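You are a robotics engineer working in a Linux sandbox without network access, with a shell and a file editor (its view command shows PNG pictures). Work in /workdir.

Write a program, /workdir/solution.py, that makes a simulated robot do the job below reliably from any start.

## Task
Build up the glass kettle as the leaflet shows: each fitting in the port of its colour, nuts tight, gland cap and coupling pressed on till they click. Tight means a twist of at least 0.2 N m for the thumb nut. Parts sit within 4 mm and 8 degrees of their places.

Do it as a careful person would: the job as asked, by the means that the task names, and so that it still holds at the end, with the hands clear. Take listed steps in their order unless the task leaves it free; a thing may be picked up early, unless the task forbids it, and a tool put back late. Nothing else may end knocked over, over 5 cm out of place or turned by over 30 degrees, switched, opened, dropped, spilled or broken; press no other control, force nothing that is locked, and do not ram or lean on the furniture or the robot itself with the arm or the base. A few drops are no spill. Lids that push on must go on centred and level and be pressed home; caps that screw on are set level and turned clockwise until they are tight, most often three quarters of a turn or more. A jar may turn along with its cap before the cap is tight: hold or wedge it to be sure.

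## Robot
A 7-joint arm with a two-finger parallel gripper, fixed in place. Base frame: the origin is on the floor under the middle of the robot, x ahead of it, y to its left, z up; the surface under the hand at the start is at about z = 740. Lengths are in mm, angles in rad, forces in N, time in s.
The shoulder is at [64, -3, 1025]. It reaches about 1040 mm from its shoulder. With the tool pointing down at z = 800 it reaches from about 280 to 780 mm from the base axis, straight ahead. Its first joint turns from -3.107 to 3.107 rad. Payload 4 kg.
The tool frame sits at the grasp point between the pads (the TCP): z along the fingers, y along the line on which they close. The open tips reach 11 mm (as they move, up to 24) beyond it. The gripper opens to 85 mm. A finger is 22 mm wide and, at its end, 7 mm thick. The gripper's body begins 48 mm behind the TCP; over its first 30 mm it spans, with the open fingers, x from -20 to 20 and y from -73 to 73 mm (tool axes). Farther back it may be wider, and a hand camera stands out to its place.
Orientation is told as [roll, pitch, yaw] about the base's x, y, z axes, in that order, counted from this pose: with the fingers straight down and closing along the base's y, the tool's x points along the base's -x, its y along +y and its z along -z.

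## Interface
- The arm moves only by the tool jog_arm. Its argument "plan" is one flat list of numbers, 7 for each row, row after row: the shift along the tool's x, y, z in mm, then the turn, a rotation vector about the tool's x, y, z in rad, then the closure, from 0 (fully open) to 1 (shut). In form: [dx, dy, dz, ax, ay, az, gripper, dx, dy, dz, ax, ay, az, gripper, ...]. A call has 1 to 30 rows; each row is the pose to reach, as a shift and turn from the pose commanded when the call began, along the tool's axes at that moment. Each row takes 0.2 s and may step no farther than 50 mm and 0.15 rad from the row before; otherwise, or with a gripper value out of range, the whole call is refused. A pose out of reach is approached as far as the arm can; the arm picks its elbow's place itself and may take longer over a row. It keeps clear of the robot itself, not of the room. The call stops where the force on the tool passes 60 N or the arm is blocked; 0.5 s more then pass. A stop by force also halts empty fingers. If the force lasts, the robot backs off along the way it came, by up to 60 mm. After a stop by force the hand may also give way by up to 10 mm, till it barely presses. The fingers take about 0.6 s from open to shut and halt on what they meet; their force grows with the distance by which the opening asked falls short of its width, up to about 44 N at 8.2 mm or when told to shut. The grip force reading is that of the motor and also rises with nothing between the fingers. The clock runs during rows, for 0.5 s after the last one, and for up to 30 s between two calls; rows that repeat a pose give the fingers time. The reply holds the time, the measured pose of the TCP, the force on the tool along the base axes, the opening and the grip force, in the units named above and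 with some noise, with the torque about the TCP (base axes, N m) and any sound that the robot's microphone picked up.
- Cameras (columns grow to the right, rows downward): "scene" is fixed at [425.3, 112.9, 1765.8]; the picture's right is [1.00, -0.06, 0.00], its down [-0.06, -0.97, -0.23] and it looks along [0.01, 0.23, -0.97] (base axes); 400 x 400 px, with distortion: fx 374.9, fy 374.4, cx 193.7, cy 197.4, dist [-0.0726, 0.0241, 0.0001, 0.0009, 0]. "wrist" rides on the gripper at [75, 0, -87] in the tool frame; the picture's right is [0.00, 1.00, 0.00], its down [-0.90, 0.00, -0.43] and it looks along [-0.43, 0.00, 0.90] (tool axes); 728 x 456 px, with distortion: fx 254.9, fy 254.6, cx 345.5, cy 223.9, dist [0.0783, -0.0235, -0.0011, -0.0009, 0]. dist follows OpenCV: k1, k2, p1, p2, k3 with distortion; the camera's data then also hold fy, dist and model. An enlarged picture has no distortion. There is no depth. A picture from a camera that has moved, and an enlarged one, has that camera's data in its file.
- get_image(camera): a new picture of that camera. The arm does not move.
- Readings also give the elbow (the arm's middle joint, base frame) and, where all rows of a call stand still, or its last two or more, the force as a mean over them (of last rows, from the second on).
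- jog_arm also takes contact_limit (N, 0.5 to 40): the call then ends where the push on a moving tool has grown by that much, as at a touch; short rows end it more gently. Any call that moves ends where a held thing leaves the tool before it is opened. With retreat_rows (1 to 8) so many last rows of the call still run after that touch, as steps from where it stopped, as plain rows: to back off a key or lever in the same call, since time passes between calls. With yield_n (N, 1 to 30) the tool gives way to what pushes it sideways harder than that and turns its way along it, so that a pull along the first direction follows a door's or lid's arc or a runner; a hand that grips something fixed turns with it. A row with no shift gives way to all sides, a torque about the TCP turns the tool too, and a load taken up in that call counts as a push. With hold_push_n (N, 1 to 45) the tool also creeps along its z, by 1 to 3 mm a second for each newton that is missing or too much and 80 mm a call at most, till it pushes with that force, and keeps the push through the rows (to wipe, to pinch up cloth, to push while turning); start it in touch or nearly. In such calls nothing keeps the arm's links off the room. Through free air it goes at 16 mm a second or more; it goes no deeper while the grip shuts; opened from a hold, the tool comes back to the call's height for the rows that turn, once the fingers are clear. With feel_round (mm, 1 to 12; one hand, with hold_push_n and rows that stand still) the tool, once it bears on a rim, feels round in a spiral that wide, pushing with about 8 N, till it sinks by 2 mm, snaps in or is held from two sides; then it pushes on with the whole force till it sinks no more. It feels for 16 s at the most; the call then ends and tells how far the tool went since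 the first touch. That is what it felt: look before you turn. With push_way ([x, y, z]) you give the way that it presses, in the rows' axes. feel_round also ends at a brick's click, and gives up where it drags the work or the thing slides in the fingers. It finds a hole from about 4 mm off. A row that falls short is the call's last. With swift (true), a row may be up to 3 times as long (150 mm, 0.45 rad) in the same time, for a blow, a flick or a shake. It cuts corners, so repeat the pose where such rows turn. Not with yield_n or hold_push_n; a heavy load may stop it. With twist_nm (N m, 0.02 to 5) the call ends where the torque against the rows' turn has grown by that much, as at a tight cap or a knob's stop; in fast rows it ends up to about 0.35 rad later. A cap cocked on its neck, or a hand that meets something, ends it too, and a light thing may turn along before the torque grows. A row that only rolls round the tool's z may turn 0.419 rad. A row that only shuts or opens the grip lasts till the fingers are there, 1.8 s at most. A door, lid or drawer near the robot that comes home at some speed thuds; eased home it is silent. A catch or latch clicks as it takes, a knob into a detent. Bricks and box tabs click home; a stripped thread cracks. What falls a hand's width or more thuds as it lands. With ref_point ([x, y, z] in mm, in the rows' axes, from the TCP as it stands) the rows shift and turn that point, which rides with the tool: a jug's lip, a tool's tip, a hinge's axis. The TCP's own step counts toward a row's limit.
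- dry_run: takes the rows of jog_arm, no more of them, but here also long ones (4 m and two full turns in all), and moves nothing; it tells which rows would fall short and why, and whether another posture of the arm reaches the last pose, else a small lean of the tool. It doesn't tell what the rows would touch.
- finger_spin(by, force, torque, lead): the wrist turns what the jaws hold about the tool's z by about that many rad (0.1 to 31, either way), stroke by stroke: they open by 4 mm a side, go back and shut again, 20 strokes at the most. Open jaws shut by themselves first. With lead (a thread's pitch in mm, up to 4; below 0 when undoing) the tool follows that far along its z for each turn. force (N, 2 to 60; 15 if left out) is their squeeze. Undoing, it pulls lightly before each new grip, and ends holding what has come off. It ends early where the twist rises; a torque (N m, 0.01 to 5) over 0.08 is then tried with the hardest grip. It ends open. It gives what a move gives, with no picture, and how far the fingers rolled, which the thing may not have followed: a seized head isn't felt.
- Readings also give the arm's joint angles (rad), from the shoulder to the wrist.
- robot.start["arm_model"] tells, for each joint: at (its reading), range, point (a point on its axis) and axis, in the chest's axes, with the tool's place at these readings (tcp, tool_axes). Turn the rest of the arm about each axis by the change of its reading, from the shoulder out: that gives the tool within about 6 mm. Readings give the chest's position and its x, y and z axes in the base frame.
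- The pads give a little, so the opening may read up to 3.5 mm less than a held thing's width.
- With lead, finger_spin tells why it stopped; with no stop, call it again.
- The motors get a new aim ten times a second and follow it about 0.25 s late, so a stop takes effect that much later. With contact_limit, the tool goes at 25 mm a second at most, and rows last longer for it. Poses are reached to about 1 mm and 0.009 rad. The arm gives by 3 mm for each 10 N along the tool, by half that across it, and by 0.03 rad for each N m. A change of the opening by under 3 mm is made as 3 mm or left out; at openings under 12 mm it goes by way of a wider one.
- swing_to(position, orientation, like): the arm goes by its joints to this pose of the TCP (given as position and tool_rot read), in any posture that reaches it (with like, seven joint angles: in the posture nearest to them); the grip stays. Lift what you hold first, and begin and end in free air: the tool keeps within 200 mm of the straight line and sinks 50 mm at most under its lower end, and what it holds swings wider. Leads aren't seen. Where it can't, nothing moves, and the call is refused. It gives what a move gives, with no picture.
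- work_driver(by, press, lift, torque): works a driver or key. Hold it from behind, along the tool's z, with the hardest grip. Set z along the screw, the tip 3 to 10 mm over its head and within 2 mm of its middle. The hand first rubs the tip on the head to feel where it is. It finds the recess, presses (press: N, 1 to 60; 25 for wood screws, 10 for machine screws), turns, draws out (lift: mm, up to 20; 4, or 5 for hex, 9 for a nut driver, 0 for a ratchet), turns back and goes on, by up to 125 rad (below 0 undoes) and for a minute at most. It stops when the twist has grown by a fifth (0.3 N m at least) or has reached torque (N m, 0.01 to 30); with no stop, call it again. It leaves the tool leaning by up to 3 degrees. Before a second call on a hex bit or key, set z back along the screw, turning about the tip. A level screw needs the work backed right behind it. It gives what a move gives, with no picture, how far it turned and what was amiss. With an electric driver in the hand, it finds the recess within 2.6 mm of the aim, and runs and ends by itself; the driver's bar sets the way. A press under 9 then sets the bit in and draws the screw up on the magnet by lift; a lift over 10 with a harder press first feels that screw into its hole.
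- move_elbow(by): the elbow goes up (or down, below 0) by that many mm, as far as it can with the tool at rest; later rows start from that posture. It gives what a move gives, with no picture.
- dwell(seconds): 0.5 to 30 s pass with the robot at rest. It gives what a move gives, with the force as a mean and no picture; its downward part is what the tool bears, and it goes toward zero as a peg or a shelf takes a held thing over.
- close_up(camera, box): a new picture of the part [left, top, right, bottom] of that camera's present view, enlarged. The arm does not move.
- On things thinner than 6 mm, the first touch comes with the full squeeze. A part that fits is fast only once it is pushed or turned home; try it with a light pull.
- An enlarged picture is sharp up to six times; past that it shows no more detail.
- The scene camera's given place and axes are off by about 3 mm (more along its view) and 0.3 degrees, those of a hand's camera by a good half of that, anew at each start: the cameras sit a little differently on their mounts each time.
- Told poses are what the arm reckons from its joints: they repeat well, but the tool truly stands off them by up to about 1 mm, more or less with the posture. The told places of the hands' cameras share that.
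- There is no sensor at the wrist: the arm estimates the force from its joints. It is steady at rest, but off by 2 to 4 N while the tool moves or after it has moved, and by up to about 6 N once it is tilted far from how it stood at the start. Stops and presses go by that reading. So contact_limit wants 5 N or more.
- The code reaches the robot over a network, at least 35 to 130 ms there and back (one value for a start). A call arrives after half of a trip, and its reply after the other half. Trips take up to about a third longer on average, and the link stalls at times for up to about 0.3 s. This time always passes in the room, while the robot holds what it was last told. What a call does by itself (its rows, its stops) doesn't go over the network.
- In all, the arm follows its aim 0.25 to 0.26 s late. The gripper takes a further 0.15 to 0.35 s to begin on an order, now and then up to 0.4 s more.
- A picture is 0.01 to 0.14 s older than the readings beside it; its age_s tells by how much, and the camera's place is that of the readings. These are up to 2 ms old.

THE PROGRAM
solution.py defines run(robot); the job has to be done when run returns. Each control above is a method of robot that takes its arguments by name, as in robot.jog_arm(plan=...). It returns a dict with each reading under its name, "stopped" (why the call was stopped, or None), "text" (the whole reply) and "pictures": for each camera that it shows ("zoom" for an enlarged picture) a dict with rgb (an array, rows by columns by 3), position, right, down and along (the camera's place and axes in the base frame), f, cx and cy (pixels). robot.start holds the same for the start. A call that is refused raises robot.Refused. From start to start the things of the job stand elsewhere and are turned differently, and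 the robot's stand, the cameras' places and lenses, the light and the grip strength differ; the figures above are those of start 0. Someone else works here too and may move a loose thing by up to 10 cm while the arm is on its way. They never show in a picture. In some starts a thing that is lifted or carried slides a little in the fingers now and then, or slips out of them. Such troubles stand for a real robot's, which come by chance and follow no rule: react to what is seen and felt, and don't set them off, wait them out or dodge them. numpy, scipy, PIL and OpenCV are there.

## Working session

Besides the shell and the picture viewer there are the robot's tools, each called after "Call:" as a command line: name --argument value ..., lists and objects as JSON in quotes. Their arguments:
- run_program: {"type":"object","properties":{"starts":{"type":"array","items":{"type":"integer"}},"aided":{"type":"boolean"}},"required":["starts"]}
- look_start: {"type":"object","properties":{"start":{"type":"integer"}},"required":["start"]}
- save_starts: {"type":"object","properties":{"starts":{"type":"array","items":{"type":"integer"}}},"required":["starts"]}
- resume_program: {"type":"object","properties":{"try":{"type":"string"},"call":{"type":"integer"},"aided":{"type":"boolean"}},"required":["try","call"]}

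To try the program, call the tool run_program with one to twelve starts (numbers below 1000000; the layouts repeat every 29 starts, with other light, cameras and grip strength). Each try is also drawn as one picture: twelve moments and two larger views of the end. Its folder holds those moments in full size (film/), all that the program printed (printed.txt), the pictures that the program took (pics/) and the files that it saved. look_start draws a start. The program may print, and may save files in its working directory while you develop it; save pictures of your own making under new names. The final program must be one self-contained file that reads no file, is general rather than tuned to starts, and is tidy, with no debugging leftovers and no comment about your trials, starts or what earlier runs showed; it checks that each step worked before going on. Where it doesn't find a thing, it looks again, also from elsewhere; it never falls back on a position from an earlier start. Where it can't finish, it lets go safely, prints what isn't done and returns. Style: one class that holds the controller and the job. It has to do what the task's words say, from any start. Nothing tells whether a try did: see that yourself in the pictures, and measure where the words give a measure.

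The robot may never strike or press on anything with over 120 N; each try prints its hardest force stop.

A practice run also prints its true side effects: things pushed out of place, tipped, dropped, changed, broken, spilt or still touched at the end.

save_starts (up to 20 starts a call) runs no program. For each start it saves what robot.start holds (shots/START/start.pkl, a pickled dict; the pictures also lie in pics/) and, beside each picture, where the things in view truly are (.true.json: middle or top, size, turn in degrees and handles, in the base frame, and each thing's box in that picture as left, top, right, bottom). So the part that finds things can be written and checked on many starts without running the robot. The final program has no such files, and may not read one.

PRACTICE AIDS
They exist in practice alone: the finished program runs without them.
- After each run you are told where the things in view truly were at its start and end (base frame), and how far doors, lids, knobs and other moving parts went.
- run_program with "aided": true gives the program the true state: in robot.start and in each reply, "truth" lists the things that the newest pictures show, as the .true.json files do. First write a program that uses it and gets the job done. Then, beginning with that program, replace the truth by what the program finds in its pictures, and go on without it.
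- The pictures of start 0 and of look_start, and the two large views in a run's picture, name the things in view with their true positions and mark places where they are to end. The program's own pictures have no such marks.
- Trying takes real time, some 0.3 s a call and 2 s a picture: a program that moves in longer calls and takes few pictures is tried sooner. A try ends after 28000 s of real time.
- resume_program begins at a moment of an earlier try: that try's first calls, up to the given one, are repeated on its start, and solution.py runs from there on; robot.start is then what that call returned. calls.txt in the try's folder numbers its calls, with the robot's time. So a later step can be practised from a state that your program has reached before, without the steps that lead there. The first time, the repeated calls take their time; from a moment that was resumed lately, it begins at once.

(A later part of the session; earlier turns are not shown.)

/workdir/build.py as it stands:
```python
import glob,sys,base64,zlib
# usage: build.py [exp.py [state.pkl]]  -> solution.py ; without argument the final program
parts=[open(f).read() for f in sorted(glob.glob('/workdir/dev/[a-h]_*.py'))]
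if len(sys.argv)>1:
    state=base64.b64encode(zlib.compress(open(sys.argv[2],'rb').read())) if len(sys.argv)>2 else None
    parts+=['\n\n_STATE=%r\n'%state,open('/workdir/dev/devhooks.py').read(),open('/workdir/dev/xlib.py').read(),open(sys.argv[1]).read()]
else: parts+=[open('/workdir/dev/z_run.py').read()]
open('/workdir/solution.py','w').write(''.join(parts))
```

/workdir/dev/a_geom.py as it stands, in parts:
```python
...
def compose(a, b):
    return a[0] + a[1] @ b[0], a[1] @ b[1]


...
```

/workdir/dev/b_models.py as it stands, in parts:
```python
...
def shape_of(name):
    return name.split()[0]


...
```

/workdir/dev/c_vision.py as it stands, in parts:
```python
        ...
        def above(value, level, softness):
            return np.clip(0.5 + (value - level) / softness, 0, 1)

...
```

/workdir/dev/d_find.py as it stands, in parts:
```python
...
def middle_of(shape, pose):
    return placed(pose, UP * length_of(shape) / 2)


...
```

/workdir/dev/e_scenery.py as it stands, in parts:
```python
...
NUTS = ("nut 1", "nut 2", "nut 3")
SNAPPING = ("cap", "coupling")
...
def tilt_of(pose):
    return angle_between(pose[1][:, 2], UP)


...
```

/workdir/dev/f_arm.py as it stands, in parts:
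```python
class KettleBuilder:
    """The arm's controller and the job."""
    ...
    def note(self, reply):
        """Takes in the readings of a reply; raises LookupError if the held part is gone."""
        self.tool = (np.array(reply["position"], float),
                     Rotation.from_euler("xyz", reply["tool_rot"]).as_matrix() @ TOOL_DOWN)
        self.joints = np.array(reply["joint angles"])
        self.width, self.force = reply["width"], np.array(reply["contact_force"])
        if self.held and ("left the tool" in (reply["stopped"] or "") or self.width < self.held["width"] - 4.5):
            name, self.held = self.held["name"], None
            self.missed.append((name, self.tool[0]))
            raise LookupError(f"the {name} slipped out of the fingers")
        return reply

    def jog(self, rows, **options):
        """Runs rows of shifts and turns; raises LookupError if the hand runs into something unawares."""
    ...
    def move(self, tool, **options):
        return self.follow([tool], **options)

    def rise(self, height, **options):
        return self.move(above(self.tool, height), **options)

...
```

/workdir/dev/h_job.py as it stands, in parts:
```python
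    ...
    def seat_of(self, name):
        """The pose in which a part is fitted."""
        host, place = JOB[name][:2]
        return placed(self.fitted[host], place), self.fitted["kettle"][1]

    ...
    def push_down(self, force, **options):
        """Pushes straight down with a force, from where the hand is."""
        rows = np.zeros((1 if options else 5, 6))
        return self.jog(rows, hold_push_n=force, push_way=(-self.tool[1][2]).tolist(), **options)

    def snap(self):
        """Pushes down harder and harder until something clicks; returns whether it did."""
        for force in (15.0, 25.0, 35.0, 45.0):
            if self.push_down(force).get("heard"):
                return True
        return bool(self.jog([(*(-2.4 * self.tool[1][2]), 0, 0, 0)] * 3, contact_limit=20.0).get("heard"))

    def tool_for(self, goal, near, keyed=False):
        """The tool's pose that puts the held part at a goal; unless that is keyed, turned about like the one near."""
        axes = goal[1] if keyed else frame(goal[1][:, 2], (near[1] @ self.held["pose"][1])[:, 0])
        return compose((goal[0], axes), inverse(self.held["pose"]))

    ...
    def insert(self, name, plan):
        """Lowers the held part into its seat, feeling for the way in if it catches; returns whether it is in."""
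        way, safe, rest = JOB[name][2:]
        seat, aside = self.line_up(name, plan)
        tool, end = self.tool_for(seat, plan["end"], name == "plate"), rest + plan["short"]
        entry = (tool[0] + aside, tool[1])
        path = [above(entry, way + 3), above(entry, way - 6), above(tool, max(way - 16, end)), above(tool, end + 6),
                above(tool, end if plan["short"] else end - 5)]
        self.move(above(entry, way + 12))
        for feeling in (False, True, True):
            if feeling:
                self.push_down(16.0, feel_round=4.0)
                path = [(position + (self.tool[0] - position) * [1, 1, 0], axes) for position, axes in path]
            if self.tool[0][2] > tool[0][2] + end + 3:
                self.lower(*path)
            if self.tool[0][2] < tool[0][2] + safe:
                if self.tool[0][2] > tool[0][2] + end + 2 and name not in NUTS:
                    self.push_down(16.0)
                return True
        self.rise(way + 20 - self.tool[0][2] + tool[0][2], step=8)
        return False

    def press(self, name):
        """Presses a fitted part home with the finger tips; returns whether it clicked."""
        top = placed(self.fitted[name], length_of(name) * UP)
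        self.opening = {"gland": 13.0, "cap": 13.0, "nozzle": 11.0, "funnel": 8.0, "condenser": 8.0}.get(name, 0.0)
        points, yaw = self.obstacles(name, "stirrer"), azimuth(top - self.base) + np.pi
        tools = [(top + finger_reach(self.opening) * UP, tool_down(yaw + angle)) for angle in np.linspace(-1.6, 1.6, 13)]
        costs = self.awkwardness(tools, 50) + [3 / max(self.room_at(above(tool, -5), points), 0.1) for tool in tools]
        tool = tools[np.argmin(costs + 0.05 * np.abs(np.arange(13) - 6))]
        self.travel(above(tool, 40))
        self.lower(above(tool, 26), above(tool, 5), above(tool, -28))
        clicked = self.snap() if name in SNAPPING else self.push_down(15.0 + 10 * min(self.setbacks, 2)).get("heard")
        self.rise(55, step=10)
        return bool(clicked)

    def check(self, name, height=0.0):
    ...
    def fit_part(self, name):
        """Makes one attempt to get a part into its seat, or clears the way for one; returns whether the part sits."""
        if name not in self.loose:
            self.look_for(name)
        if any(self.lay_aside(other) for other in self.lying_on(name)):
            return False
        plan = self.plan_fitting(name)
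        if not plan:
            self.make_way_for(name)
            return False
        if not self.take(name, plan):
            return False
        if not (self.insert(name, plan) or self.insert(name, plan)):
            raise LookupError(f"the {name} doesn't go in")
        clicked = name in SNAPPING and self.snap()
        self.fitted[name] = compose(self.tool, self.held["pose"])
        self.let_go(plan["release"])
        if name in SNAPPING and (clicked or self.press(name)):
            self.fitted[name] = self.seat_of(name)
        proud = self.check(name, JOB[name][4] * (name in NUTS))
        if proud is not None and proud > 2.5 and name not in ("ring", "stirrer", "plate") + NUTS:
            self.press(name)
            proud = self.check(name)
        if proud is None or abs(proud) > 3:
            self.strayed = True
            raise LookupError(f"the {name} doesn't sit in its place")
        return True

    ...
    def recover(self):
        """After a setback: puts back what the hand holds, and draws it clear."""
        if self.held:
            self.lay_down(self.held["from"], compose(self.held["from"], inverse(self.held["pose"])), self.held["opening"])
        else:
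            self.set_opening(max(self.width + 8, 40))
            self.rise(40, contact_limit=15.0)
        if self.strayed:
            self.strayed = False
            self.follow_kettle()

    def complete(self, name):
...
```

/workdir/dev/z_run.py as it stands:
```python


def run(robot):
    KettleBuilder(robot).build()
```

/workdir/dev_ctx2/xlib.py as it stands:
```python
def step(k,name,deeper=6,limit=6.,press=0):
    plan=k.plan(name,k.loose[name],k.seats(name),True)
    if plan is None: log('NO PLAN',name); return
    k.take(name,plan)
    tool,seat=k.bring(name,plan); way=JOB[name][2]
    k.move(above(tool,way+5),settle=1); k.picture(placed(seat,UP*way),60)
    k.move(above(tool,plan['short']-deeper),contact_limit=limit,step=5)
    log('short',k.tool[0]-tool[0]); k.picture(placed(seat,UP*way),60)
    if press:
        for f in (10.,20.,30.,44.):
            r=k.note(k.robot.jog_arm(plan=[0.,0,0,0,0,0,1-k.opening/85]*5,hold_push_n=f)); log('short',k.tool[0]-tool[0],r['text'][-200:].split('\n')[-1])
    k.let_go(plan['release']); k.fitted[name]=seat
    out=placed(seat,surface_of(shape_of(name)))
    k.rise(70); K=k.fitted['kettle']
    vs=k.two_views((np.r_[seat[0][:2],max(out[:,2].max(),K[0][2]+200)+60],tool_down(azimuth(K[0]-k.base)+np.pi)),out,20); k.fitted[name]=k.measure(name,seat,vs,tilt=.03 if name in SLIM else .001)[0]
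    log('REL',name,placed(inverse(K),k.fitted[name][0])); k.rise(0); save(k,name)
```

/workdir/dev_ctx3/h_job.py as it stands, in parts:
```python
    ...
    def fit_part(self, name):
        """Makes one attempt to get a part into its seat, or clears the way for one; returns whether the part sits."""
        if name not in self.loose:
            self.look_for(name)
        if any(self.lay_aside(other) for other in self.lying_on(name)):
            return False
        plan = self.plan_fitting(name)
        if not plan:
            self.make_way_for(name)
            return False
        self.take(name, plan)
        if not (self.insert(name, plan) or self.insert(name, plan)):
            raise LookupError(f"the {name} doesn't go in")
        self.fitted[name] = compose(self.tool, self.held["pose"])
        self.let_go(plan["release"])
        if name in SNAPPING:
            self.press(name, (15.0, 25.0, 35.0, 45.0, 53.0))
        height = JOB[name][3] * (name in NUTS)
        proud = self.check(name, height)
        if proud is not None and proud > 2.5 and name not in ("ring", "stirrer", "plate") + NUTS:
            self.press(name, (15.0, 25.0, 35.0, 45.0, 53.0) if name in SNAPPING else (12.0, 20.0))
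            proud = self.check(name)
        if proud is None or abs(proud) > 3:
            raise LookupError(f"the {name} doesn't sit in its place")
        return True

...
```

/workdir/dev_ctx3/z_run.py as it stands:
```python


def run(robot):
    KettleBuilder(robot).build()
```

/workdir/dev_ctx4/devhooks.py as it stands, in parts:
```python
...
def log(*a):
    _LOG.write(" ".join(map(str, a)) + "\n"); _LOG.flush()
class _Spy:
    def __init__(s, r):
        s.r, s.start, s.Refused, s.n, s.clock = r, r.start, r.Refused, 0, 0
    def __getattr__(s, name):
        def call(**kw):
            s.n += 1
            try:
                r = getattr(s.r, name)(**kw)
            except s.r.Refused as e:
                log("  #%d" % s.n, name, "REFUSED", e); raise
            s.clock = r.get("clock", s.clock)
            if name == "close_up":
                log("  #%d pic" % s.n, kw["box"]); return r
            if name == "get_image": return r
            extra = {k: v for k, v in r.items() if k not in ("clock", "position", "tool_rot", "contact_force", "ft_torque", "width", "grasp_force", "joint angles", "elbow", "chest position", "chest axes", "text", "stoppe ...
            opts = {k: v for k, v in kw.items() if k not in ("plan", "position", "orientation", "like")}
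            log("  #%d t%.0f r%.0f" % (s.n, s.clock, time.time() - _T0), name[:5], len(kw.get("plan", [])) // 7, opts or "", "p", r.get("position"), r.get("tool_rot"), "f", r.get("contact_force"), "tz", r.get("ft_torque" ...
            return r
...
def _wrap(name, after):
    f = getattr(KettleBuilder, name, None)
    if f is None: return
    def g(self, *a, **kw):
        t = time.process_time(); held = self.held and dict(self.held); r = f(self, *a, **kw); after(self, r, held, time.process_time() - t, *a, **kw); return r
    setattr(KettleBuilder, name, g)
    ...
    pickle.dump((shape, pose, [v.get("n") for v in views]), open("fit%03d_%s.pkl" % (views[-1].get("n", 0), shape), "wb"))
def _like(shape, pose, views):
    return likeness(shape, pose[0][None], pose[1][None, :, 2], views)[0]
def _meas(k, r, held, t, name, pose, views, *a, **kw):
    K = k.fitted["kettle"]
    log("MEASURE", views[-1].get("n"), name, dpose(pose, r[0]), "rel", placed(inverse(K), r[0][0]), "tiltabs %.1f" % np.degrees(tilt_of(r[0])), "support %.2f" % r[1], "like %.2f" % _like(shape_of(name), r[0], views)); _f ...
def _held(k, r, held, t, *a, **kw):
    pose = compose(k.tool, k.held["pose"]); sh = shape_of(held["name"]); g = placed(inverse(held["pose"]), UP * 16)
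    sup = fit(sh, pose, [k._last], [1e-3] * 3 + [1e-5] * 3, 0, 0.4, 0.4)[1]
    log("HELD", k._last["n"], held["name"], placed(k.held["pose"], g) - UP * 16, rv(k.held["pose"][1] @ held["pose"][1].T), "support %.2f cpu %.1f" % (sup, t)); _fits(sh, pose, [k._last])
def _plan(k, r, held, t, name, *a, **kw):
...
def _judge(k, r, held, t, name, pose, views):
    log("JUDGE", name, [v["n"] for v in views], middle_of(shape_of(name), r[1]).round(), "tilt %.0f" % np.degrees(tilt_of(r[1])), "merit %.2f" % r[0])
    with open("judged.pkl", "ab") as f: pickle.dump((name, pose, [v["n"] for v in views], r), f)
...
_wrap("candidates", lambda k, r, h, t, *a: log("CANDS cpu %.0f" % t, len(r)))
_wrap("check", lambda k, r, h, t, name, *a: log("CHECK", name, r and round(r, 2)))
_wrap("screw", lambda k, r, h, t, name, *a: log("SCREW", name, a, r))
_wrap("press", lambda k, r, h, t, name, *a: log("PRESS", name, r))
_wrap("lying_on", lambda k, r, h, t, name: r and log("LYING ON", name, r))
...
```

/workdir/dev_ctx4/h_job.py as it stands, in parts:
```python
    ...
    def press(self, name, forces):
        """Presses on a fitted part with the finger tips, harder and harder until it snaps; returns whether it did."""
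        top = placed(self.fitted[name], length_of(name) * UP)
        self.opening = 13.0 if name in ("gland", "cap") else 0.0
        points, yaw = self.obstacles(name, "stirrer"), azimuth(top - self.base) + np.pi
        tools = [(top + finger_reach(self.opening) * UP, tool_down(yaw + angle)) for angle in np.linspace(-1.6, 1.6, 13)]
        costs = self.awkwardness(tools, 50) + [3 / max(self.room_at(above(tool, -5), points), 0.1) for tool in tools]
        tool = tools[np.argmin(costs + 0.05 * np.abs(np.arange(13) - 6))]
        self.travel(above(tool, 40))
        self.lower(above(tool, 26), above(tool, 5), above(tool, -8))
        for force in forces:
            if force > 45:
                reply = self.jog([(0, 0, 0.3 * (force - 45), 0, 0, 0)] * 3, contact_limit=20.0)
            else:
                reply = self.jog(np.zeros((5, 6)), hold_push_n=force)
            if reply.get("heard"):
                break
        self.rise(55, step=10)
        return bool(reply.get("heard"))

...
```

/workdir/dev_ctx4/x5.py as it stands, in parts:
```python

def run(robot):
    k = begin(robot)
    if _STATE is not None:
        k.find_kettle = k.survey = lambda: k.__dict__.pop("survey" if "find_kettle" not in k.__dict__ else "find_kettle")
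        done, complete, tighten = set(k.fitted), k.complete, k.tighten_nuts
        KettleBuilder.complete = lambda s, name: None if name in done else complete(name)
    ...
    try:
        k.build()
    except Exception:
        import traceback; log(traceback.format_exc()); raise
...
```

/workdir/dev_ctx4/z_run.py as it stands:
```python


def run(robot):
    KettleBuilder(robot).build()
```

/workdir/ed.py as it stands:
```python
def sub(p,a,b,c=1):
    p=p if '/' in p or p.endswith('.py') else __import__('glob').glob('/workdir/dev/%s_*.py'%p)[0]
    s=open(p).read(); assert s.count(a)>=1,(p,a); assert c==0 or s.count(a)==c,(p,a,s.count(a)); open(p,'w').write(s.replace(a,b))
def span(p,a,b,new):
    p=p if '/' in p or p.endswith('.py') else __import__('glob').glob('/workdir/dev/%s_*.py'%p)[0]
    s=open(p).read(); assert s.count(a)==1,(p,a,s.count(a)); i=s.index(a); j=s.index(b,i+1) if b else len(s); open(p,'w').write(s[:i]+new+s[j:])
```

```bash
cd /workdir && grep -h heard runs/024*/log.txt | sed -E 's/.*(heard.*)/\1/' | sort | uniq -c; python3 - <<'E'
from ed import *
sub('f','''        self.width, self.force = reply["width"], np.array(reply["contact_force"])
''','''        self.width, self.force = reply["width"], np.array(reply["contact_force"])
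        self.clicked |= "click" in str(reply.get("heard"))
''')
sub('f','''        self.strayed = False
''','''        self.strayed = False
        self.clicked = False
''')
span('h',"    def snap(self):","    def tool_for(",'''    def snap(self):
        """Pushes down harder and harder until something has clicked."""
        for force in (15.0, 25.0, 35.0, 45.0):
            if not self.clicked:
                self.push_down(force)
        if not self.clicked:
            self.jog([(*(-2.4 * self.tool[1][2]), 0, 0, 0)] * 3, contact_limit=20.0)

''')
sub('h','''"""Presses a fitted part home with the finger tips; returns whether it clicked."""''','''"""Presses a fitted part home with the finger tips."""''')
sub('h','''{"gland": 13.0, "cap": 13.0, "nozzle": 11.0, "funnel": 8.0, "condenser": 8.0}.get(name, 0.0)''','''13.0 if name in ("gland", "cap", "funnel", "condenser") else 0.0''')
sub('h','''above(tool, -28))
        clicked = self.snap() if name in SNAPPING else self.push_down(15.0 + 10 * min(self.setbacks, 2)).get("heard")
        self.rise(55, step=10)
        return bool(clicked)
''','''above(tool, -8))
        if name in SNAPPING:
            self.snap()
        else:
            self.push_down(20.0 + 10 * min(self.setbacks, 2))
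        self.rise(55, step=10)
''')
sub('h','''        self.move(above(entry, way + 12))
''','''        self.move(above(entry, way + 12))
        self.clicked = False
''')
sub('h','''        clicked = name in SNAPPING and self.snap()
''','''        if name in SNAPPING:
            self.snap()
''')
sub('h','''        if name in SNAPPING and (clicked or self.press(name)):
            self.fitted[name] = self.seat_of(name)
''','''        if name in SNAPPING and not self.clicked:
            self.press(name)
''')
s=open('dev/devhooks.py').read()
s=s.replace('''            s.clock = r.get("clock", s.clock)
''','''            s.clock = r.get("clock", s.clock)
            if r.get("truth"): s.truth = r["truth"]
''').replace("s.r, s.start, s.Refused, s.n, s.clock = r, r.start, r.Refused, 0, 0","s.r, s.start, s.Refused, s.n, s.clock, s.truth = r, r.start, r.Refused, 0, 0, None")
s=s.replace('''def _like(shape''','''_NAMES={'stirrer':'paddle stirrer','ring':'seal ring','plate':'head plate','gland':'stirrer gland','pocket':'thermometer pocket','thermometer':'stem thermometer','funnel':'dropping funnel','stopper':'funnel stopper','condenser':'coil condenser','nozzle':'vacuum nozzle','cap':'gland cap','coupling':'stirrer coupling','nut':'thumb nut'}
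def _true(k, shape, pose):
    T = k.robot.truth
    T = T.get("things", T.get("zoom", [])) if isinstance(T, dict) else T
    T = [t for t in T or [] if t.get("name") == _NAMES.get(shape)]
    if not T: return ""
    c = middle_of(shape, pose) + (pose[1] @ [0, 11, 0] if shape == "plate" else 0); t = min(T, key=lambda t: np.linalg.norm(c - t["centre"]))
    return "ERR %s %.0f" % ((c - t["centre"]).round(1), np.degrees(tilt_of(pose)) - t.get("tilt", 0))
def _like(shape''')
s=s.replace('''"like %.2f" % _like(shape_of(name), r[0], views)); _fits''','''_true(k, shape_of(name), r[0])); _fits''')
s=s.replace('''"support %.2f cpu %.1f" % (sup, t)); _fits''','''"support %.2f cpu %.1f" % (sup, t), _true(k, sh, pose), "was", _true(k, sh, compose(k.tool, held["pose"]))); _fits''')
s=s.replace('''def _meas(k, r, held, t, name, pose, views, *a, **kw):
''','''def _meas(k, r, held, t, name, pose, views, *a, **kw):
    if _QUIET: return
''')
s=s.replace('''    log("JUDGE", name,''','''    if not _QUIET: log("JUDGE", name,''')
s+='''_QUIET = []
def _quiet(name):
    f = getattr(KettleBuilder, name)
    def g(self, *a):
        if name == "identify" and "plate" not in self.fitted and not self.loose and len(a[0]) > 5: pickle.dump((self.fitted["kettle"], self.mount, [v["n"] for v in a[0]], self.base), open("tour.pkl", "wb"))
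        _QUIET.append(1)
        try: return f(self, *a)
        finally: _QUIET.pop()
    setattr(KettleBuilder, name, g)
_quiet("identify"); _quiet("judge_in")
_TOTAL = []
def _limit(k, r, held, t):
    _TOTAL.append(1)
    if k.setbacks >= _MAX or len(_TOTAL) >= 2 * _MAX: raise RuntimeError("dev limit")
_MAX = 3
_wrap("recover", _limit)
'''
s=s.replace('''log("PRESS", name, r)''','''log("PRESS", name, k.clicked)''').replace('''_wrap("check",''','''_wrap("snap", lambda k, r, h, t: log("SNAP", k.clicked, k.force))
_wrap("check",''')
open('dev/devhooks.py','w').write(s)
x=open('dev/x5.py').read()
open('dev/x8.py','w').write('''_complete = KettleBuilder.complete
KettleBuilder.complete = lambda s, name: None if name in NUTS else _complete(s, name)
KettleBuilder.tighten_nuts = lambda s: None
'''+x)
E
sed -i 's/PLAN|MEAS/SNAP|PLAN|MEAS/' S
python3 build.py dev/x8.py && python3 -c "import solution" && sed -n '/def fit_part/,/def screw/p' dev/h_job.py
```

```text
      1 heard': 'snap', 'stops so far': '1, the hardest at 60 N'}
      2 heard': 'snap'}
      1 heard': 'thud', 'stops so far': '1, the hardest at 60 N'}
    def fit_part(self, name):
        """Makes one attempt to get a part into its seat, or clears the way for one; returns whether the part sits."""
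        if name not in self.loose:
            self.look_for(name)
        if any(self.lay_aside(other) for other in self.lying_on(name)):
            return False
        plan = self.plan_fitting(name)
        if not plan:
            self.make_way_for(name)
            return False
        if not self.take(name, plan):
            return False
        if not (self.insert(name, plan) or self.insert(name, plan)):
            raise LookupError(f"the {name} doesn't go in")
        if name in SNAPPING:
            self.snap()
        self.fitted[name] = compose(self.tool, self.held["pose"])
        self.let_go(plan["release"])
        if name in SNAPPING and not self.clicked:
            self.press(name)
        proud = self.check(name, JOB[name][4] * (name in NUTS))
        if proud is not None and proud > 2.5 and name not in ("ring", "stirrer", "plate") + NUTS:
            self.press(name)
            proud = self.check(name)
        if proud is None or abs(proud) > 3:
            self.strayed = True
            raise LookupError(f"the {name} doesn't sit in its place")
        return True

    def screw(self, name, most, twist):
```

```bash
cd /workdir && python3 - <<'E'
from ed import *
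sub('f','''"click" in str(reply.get("heard"))''','''any(sound in str(reply.get("heard")) for sound in ("snap", "click"))''')
E
python3 build.py dev/x8.py && python3 -c "import solution"
```

```text
(no output)
```

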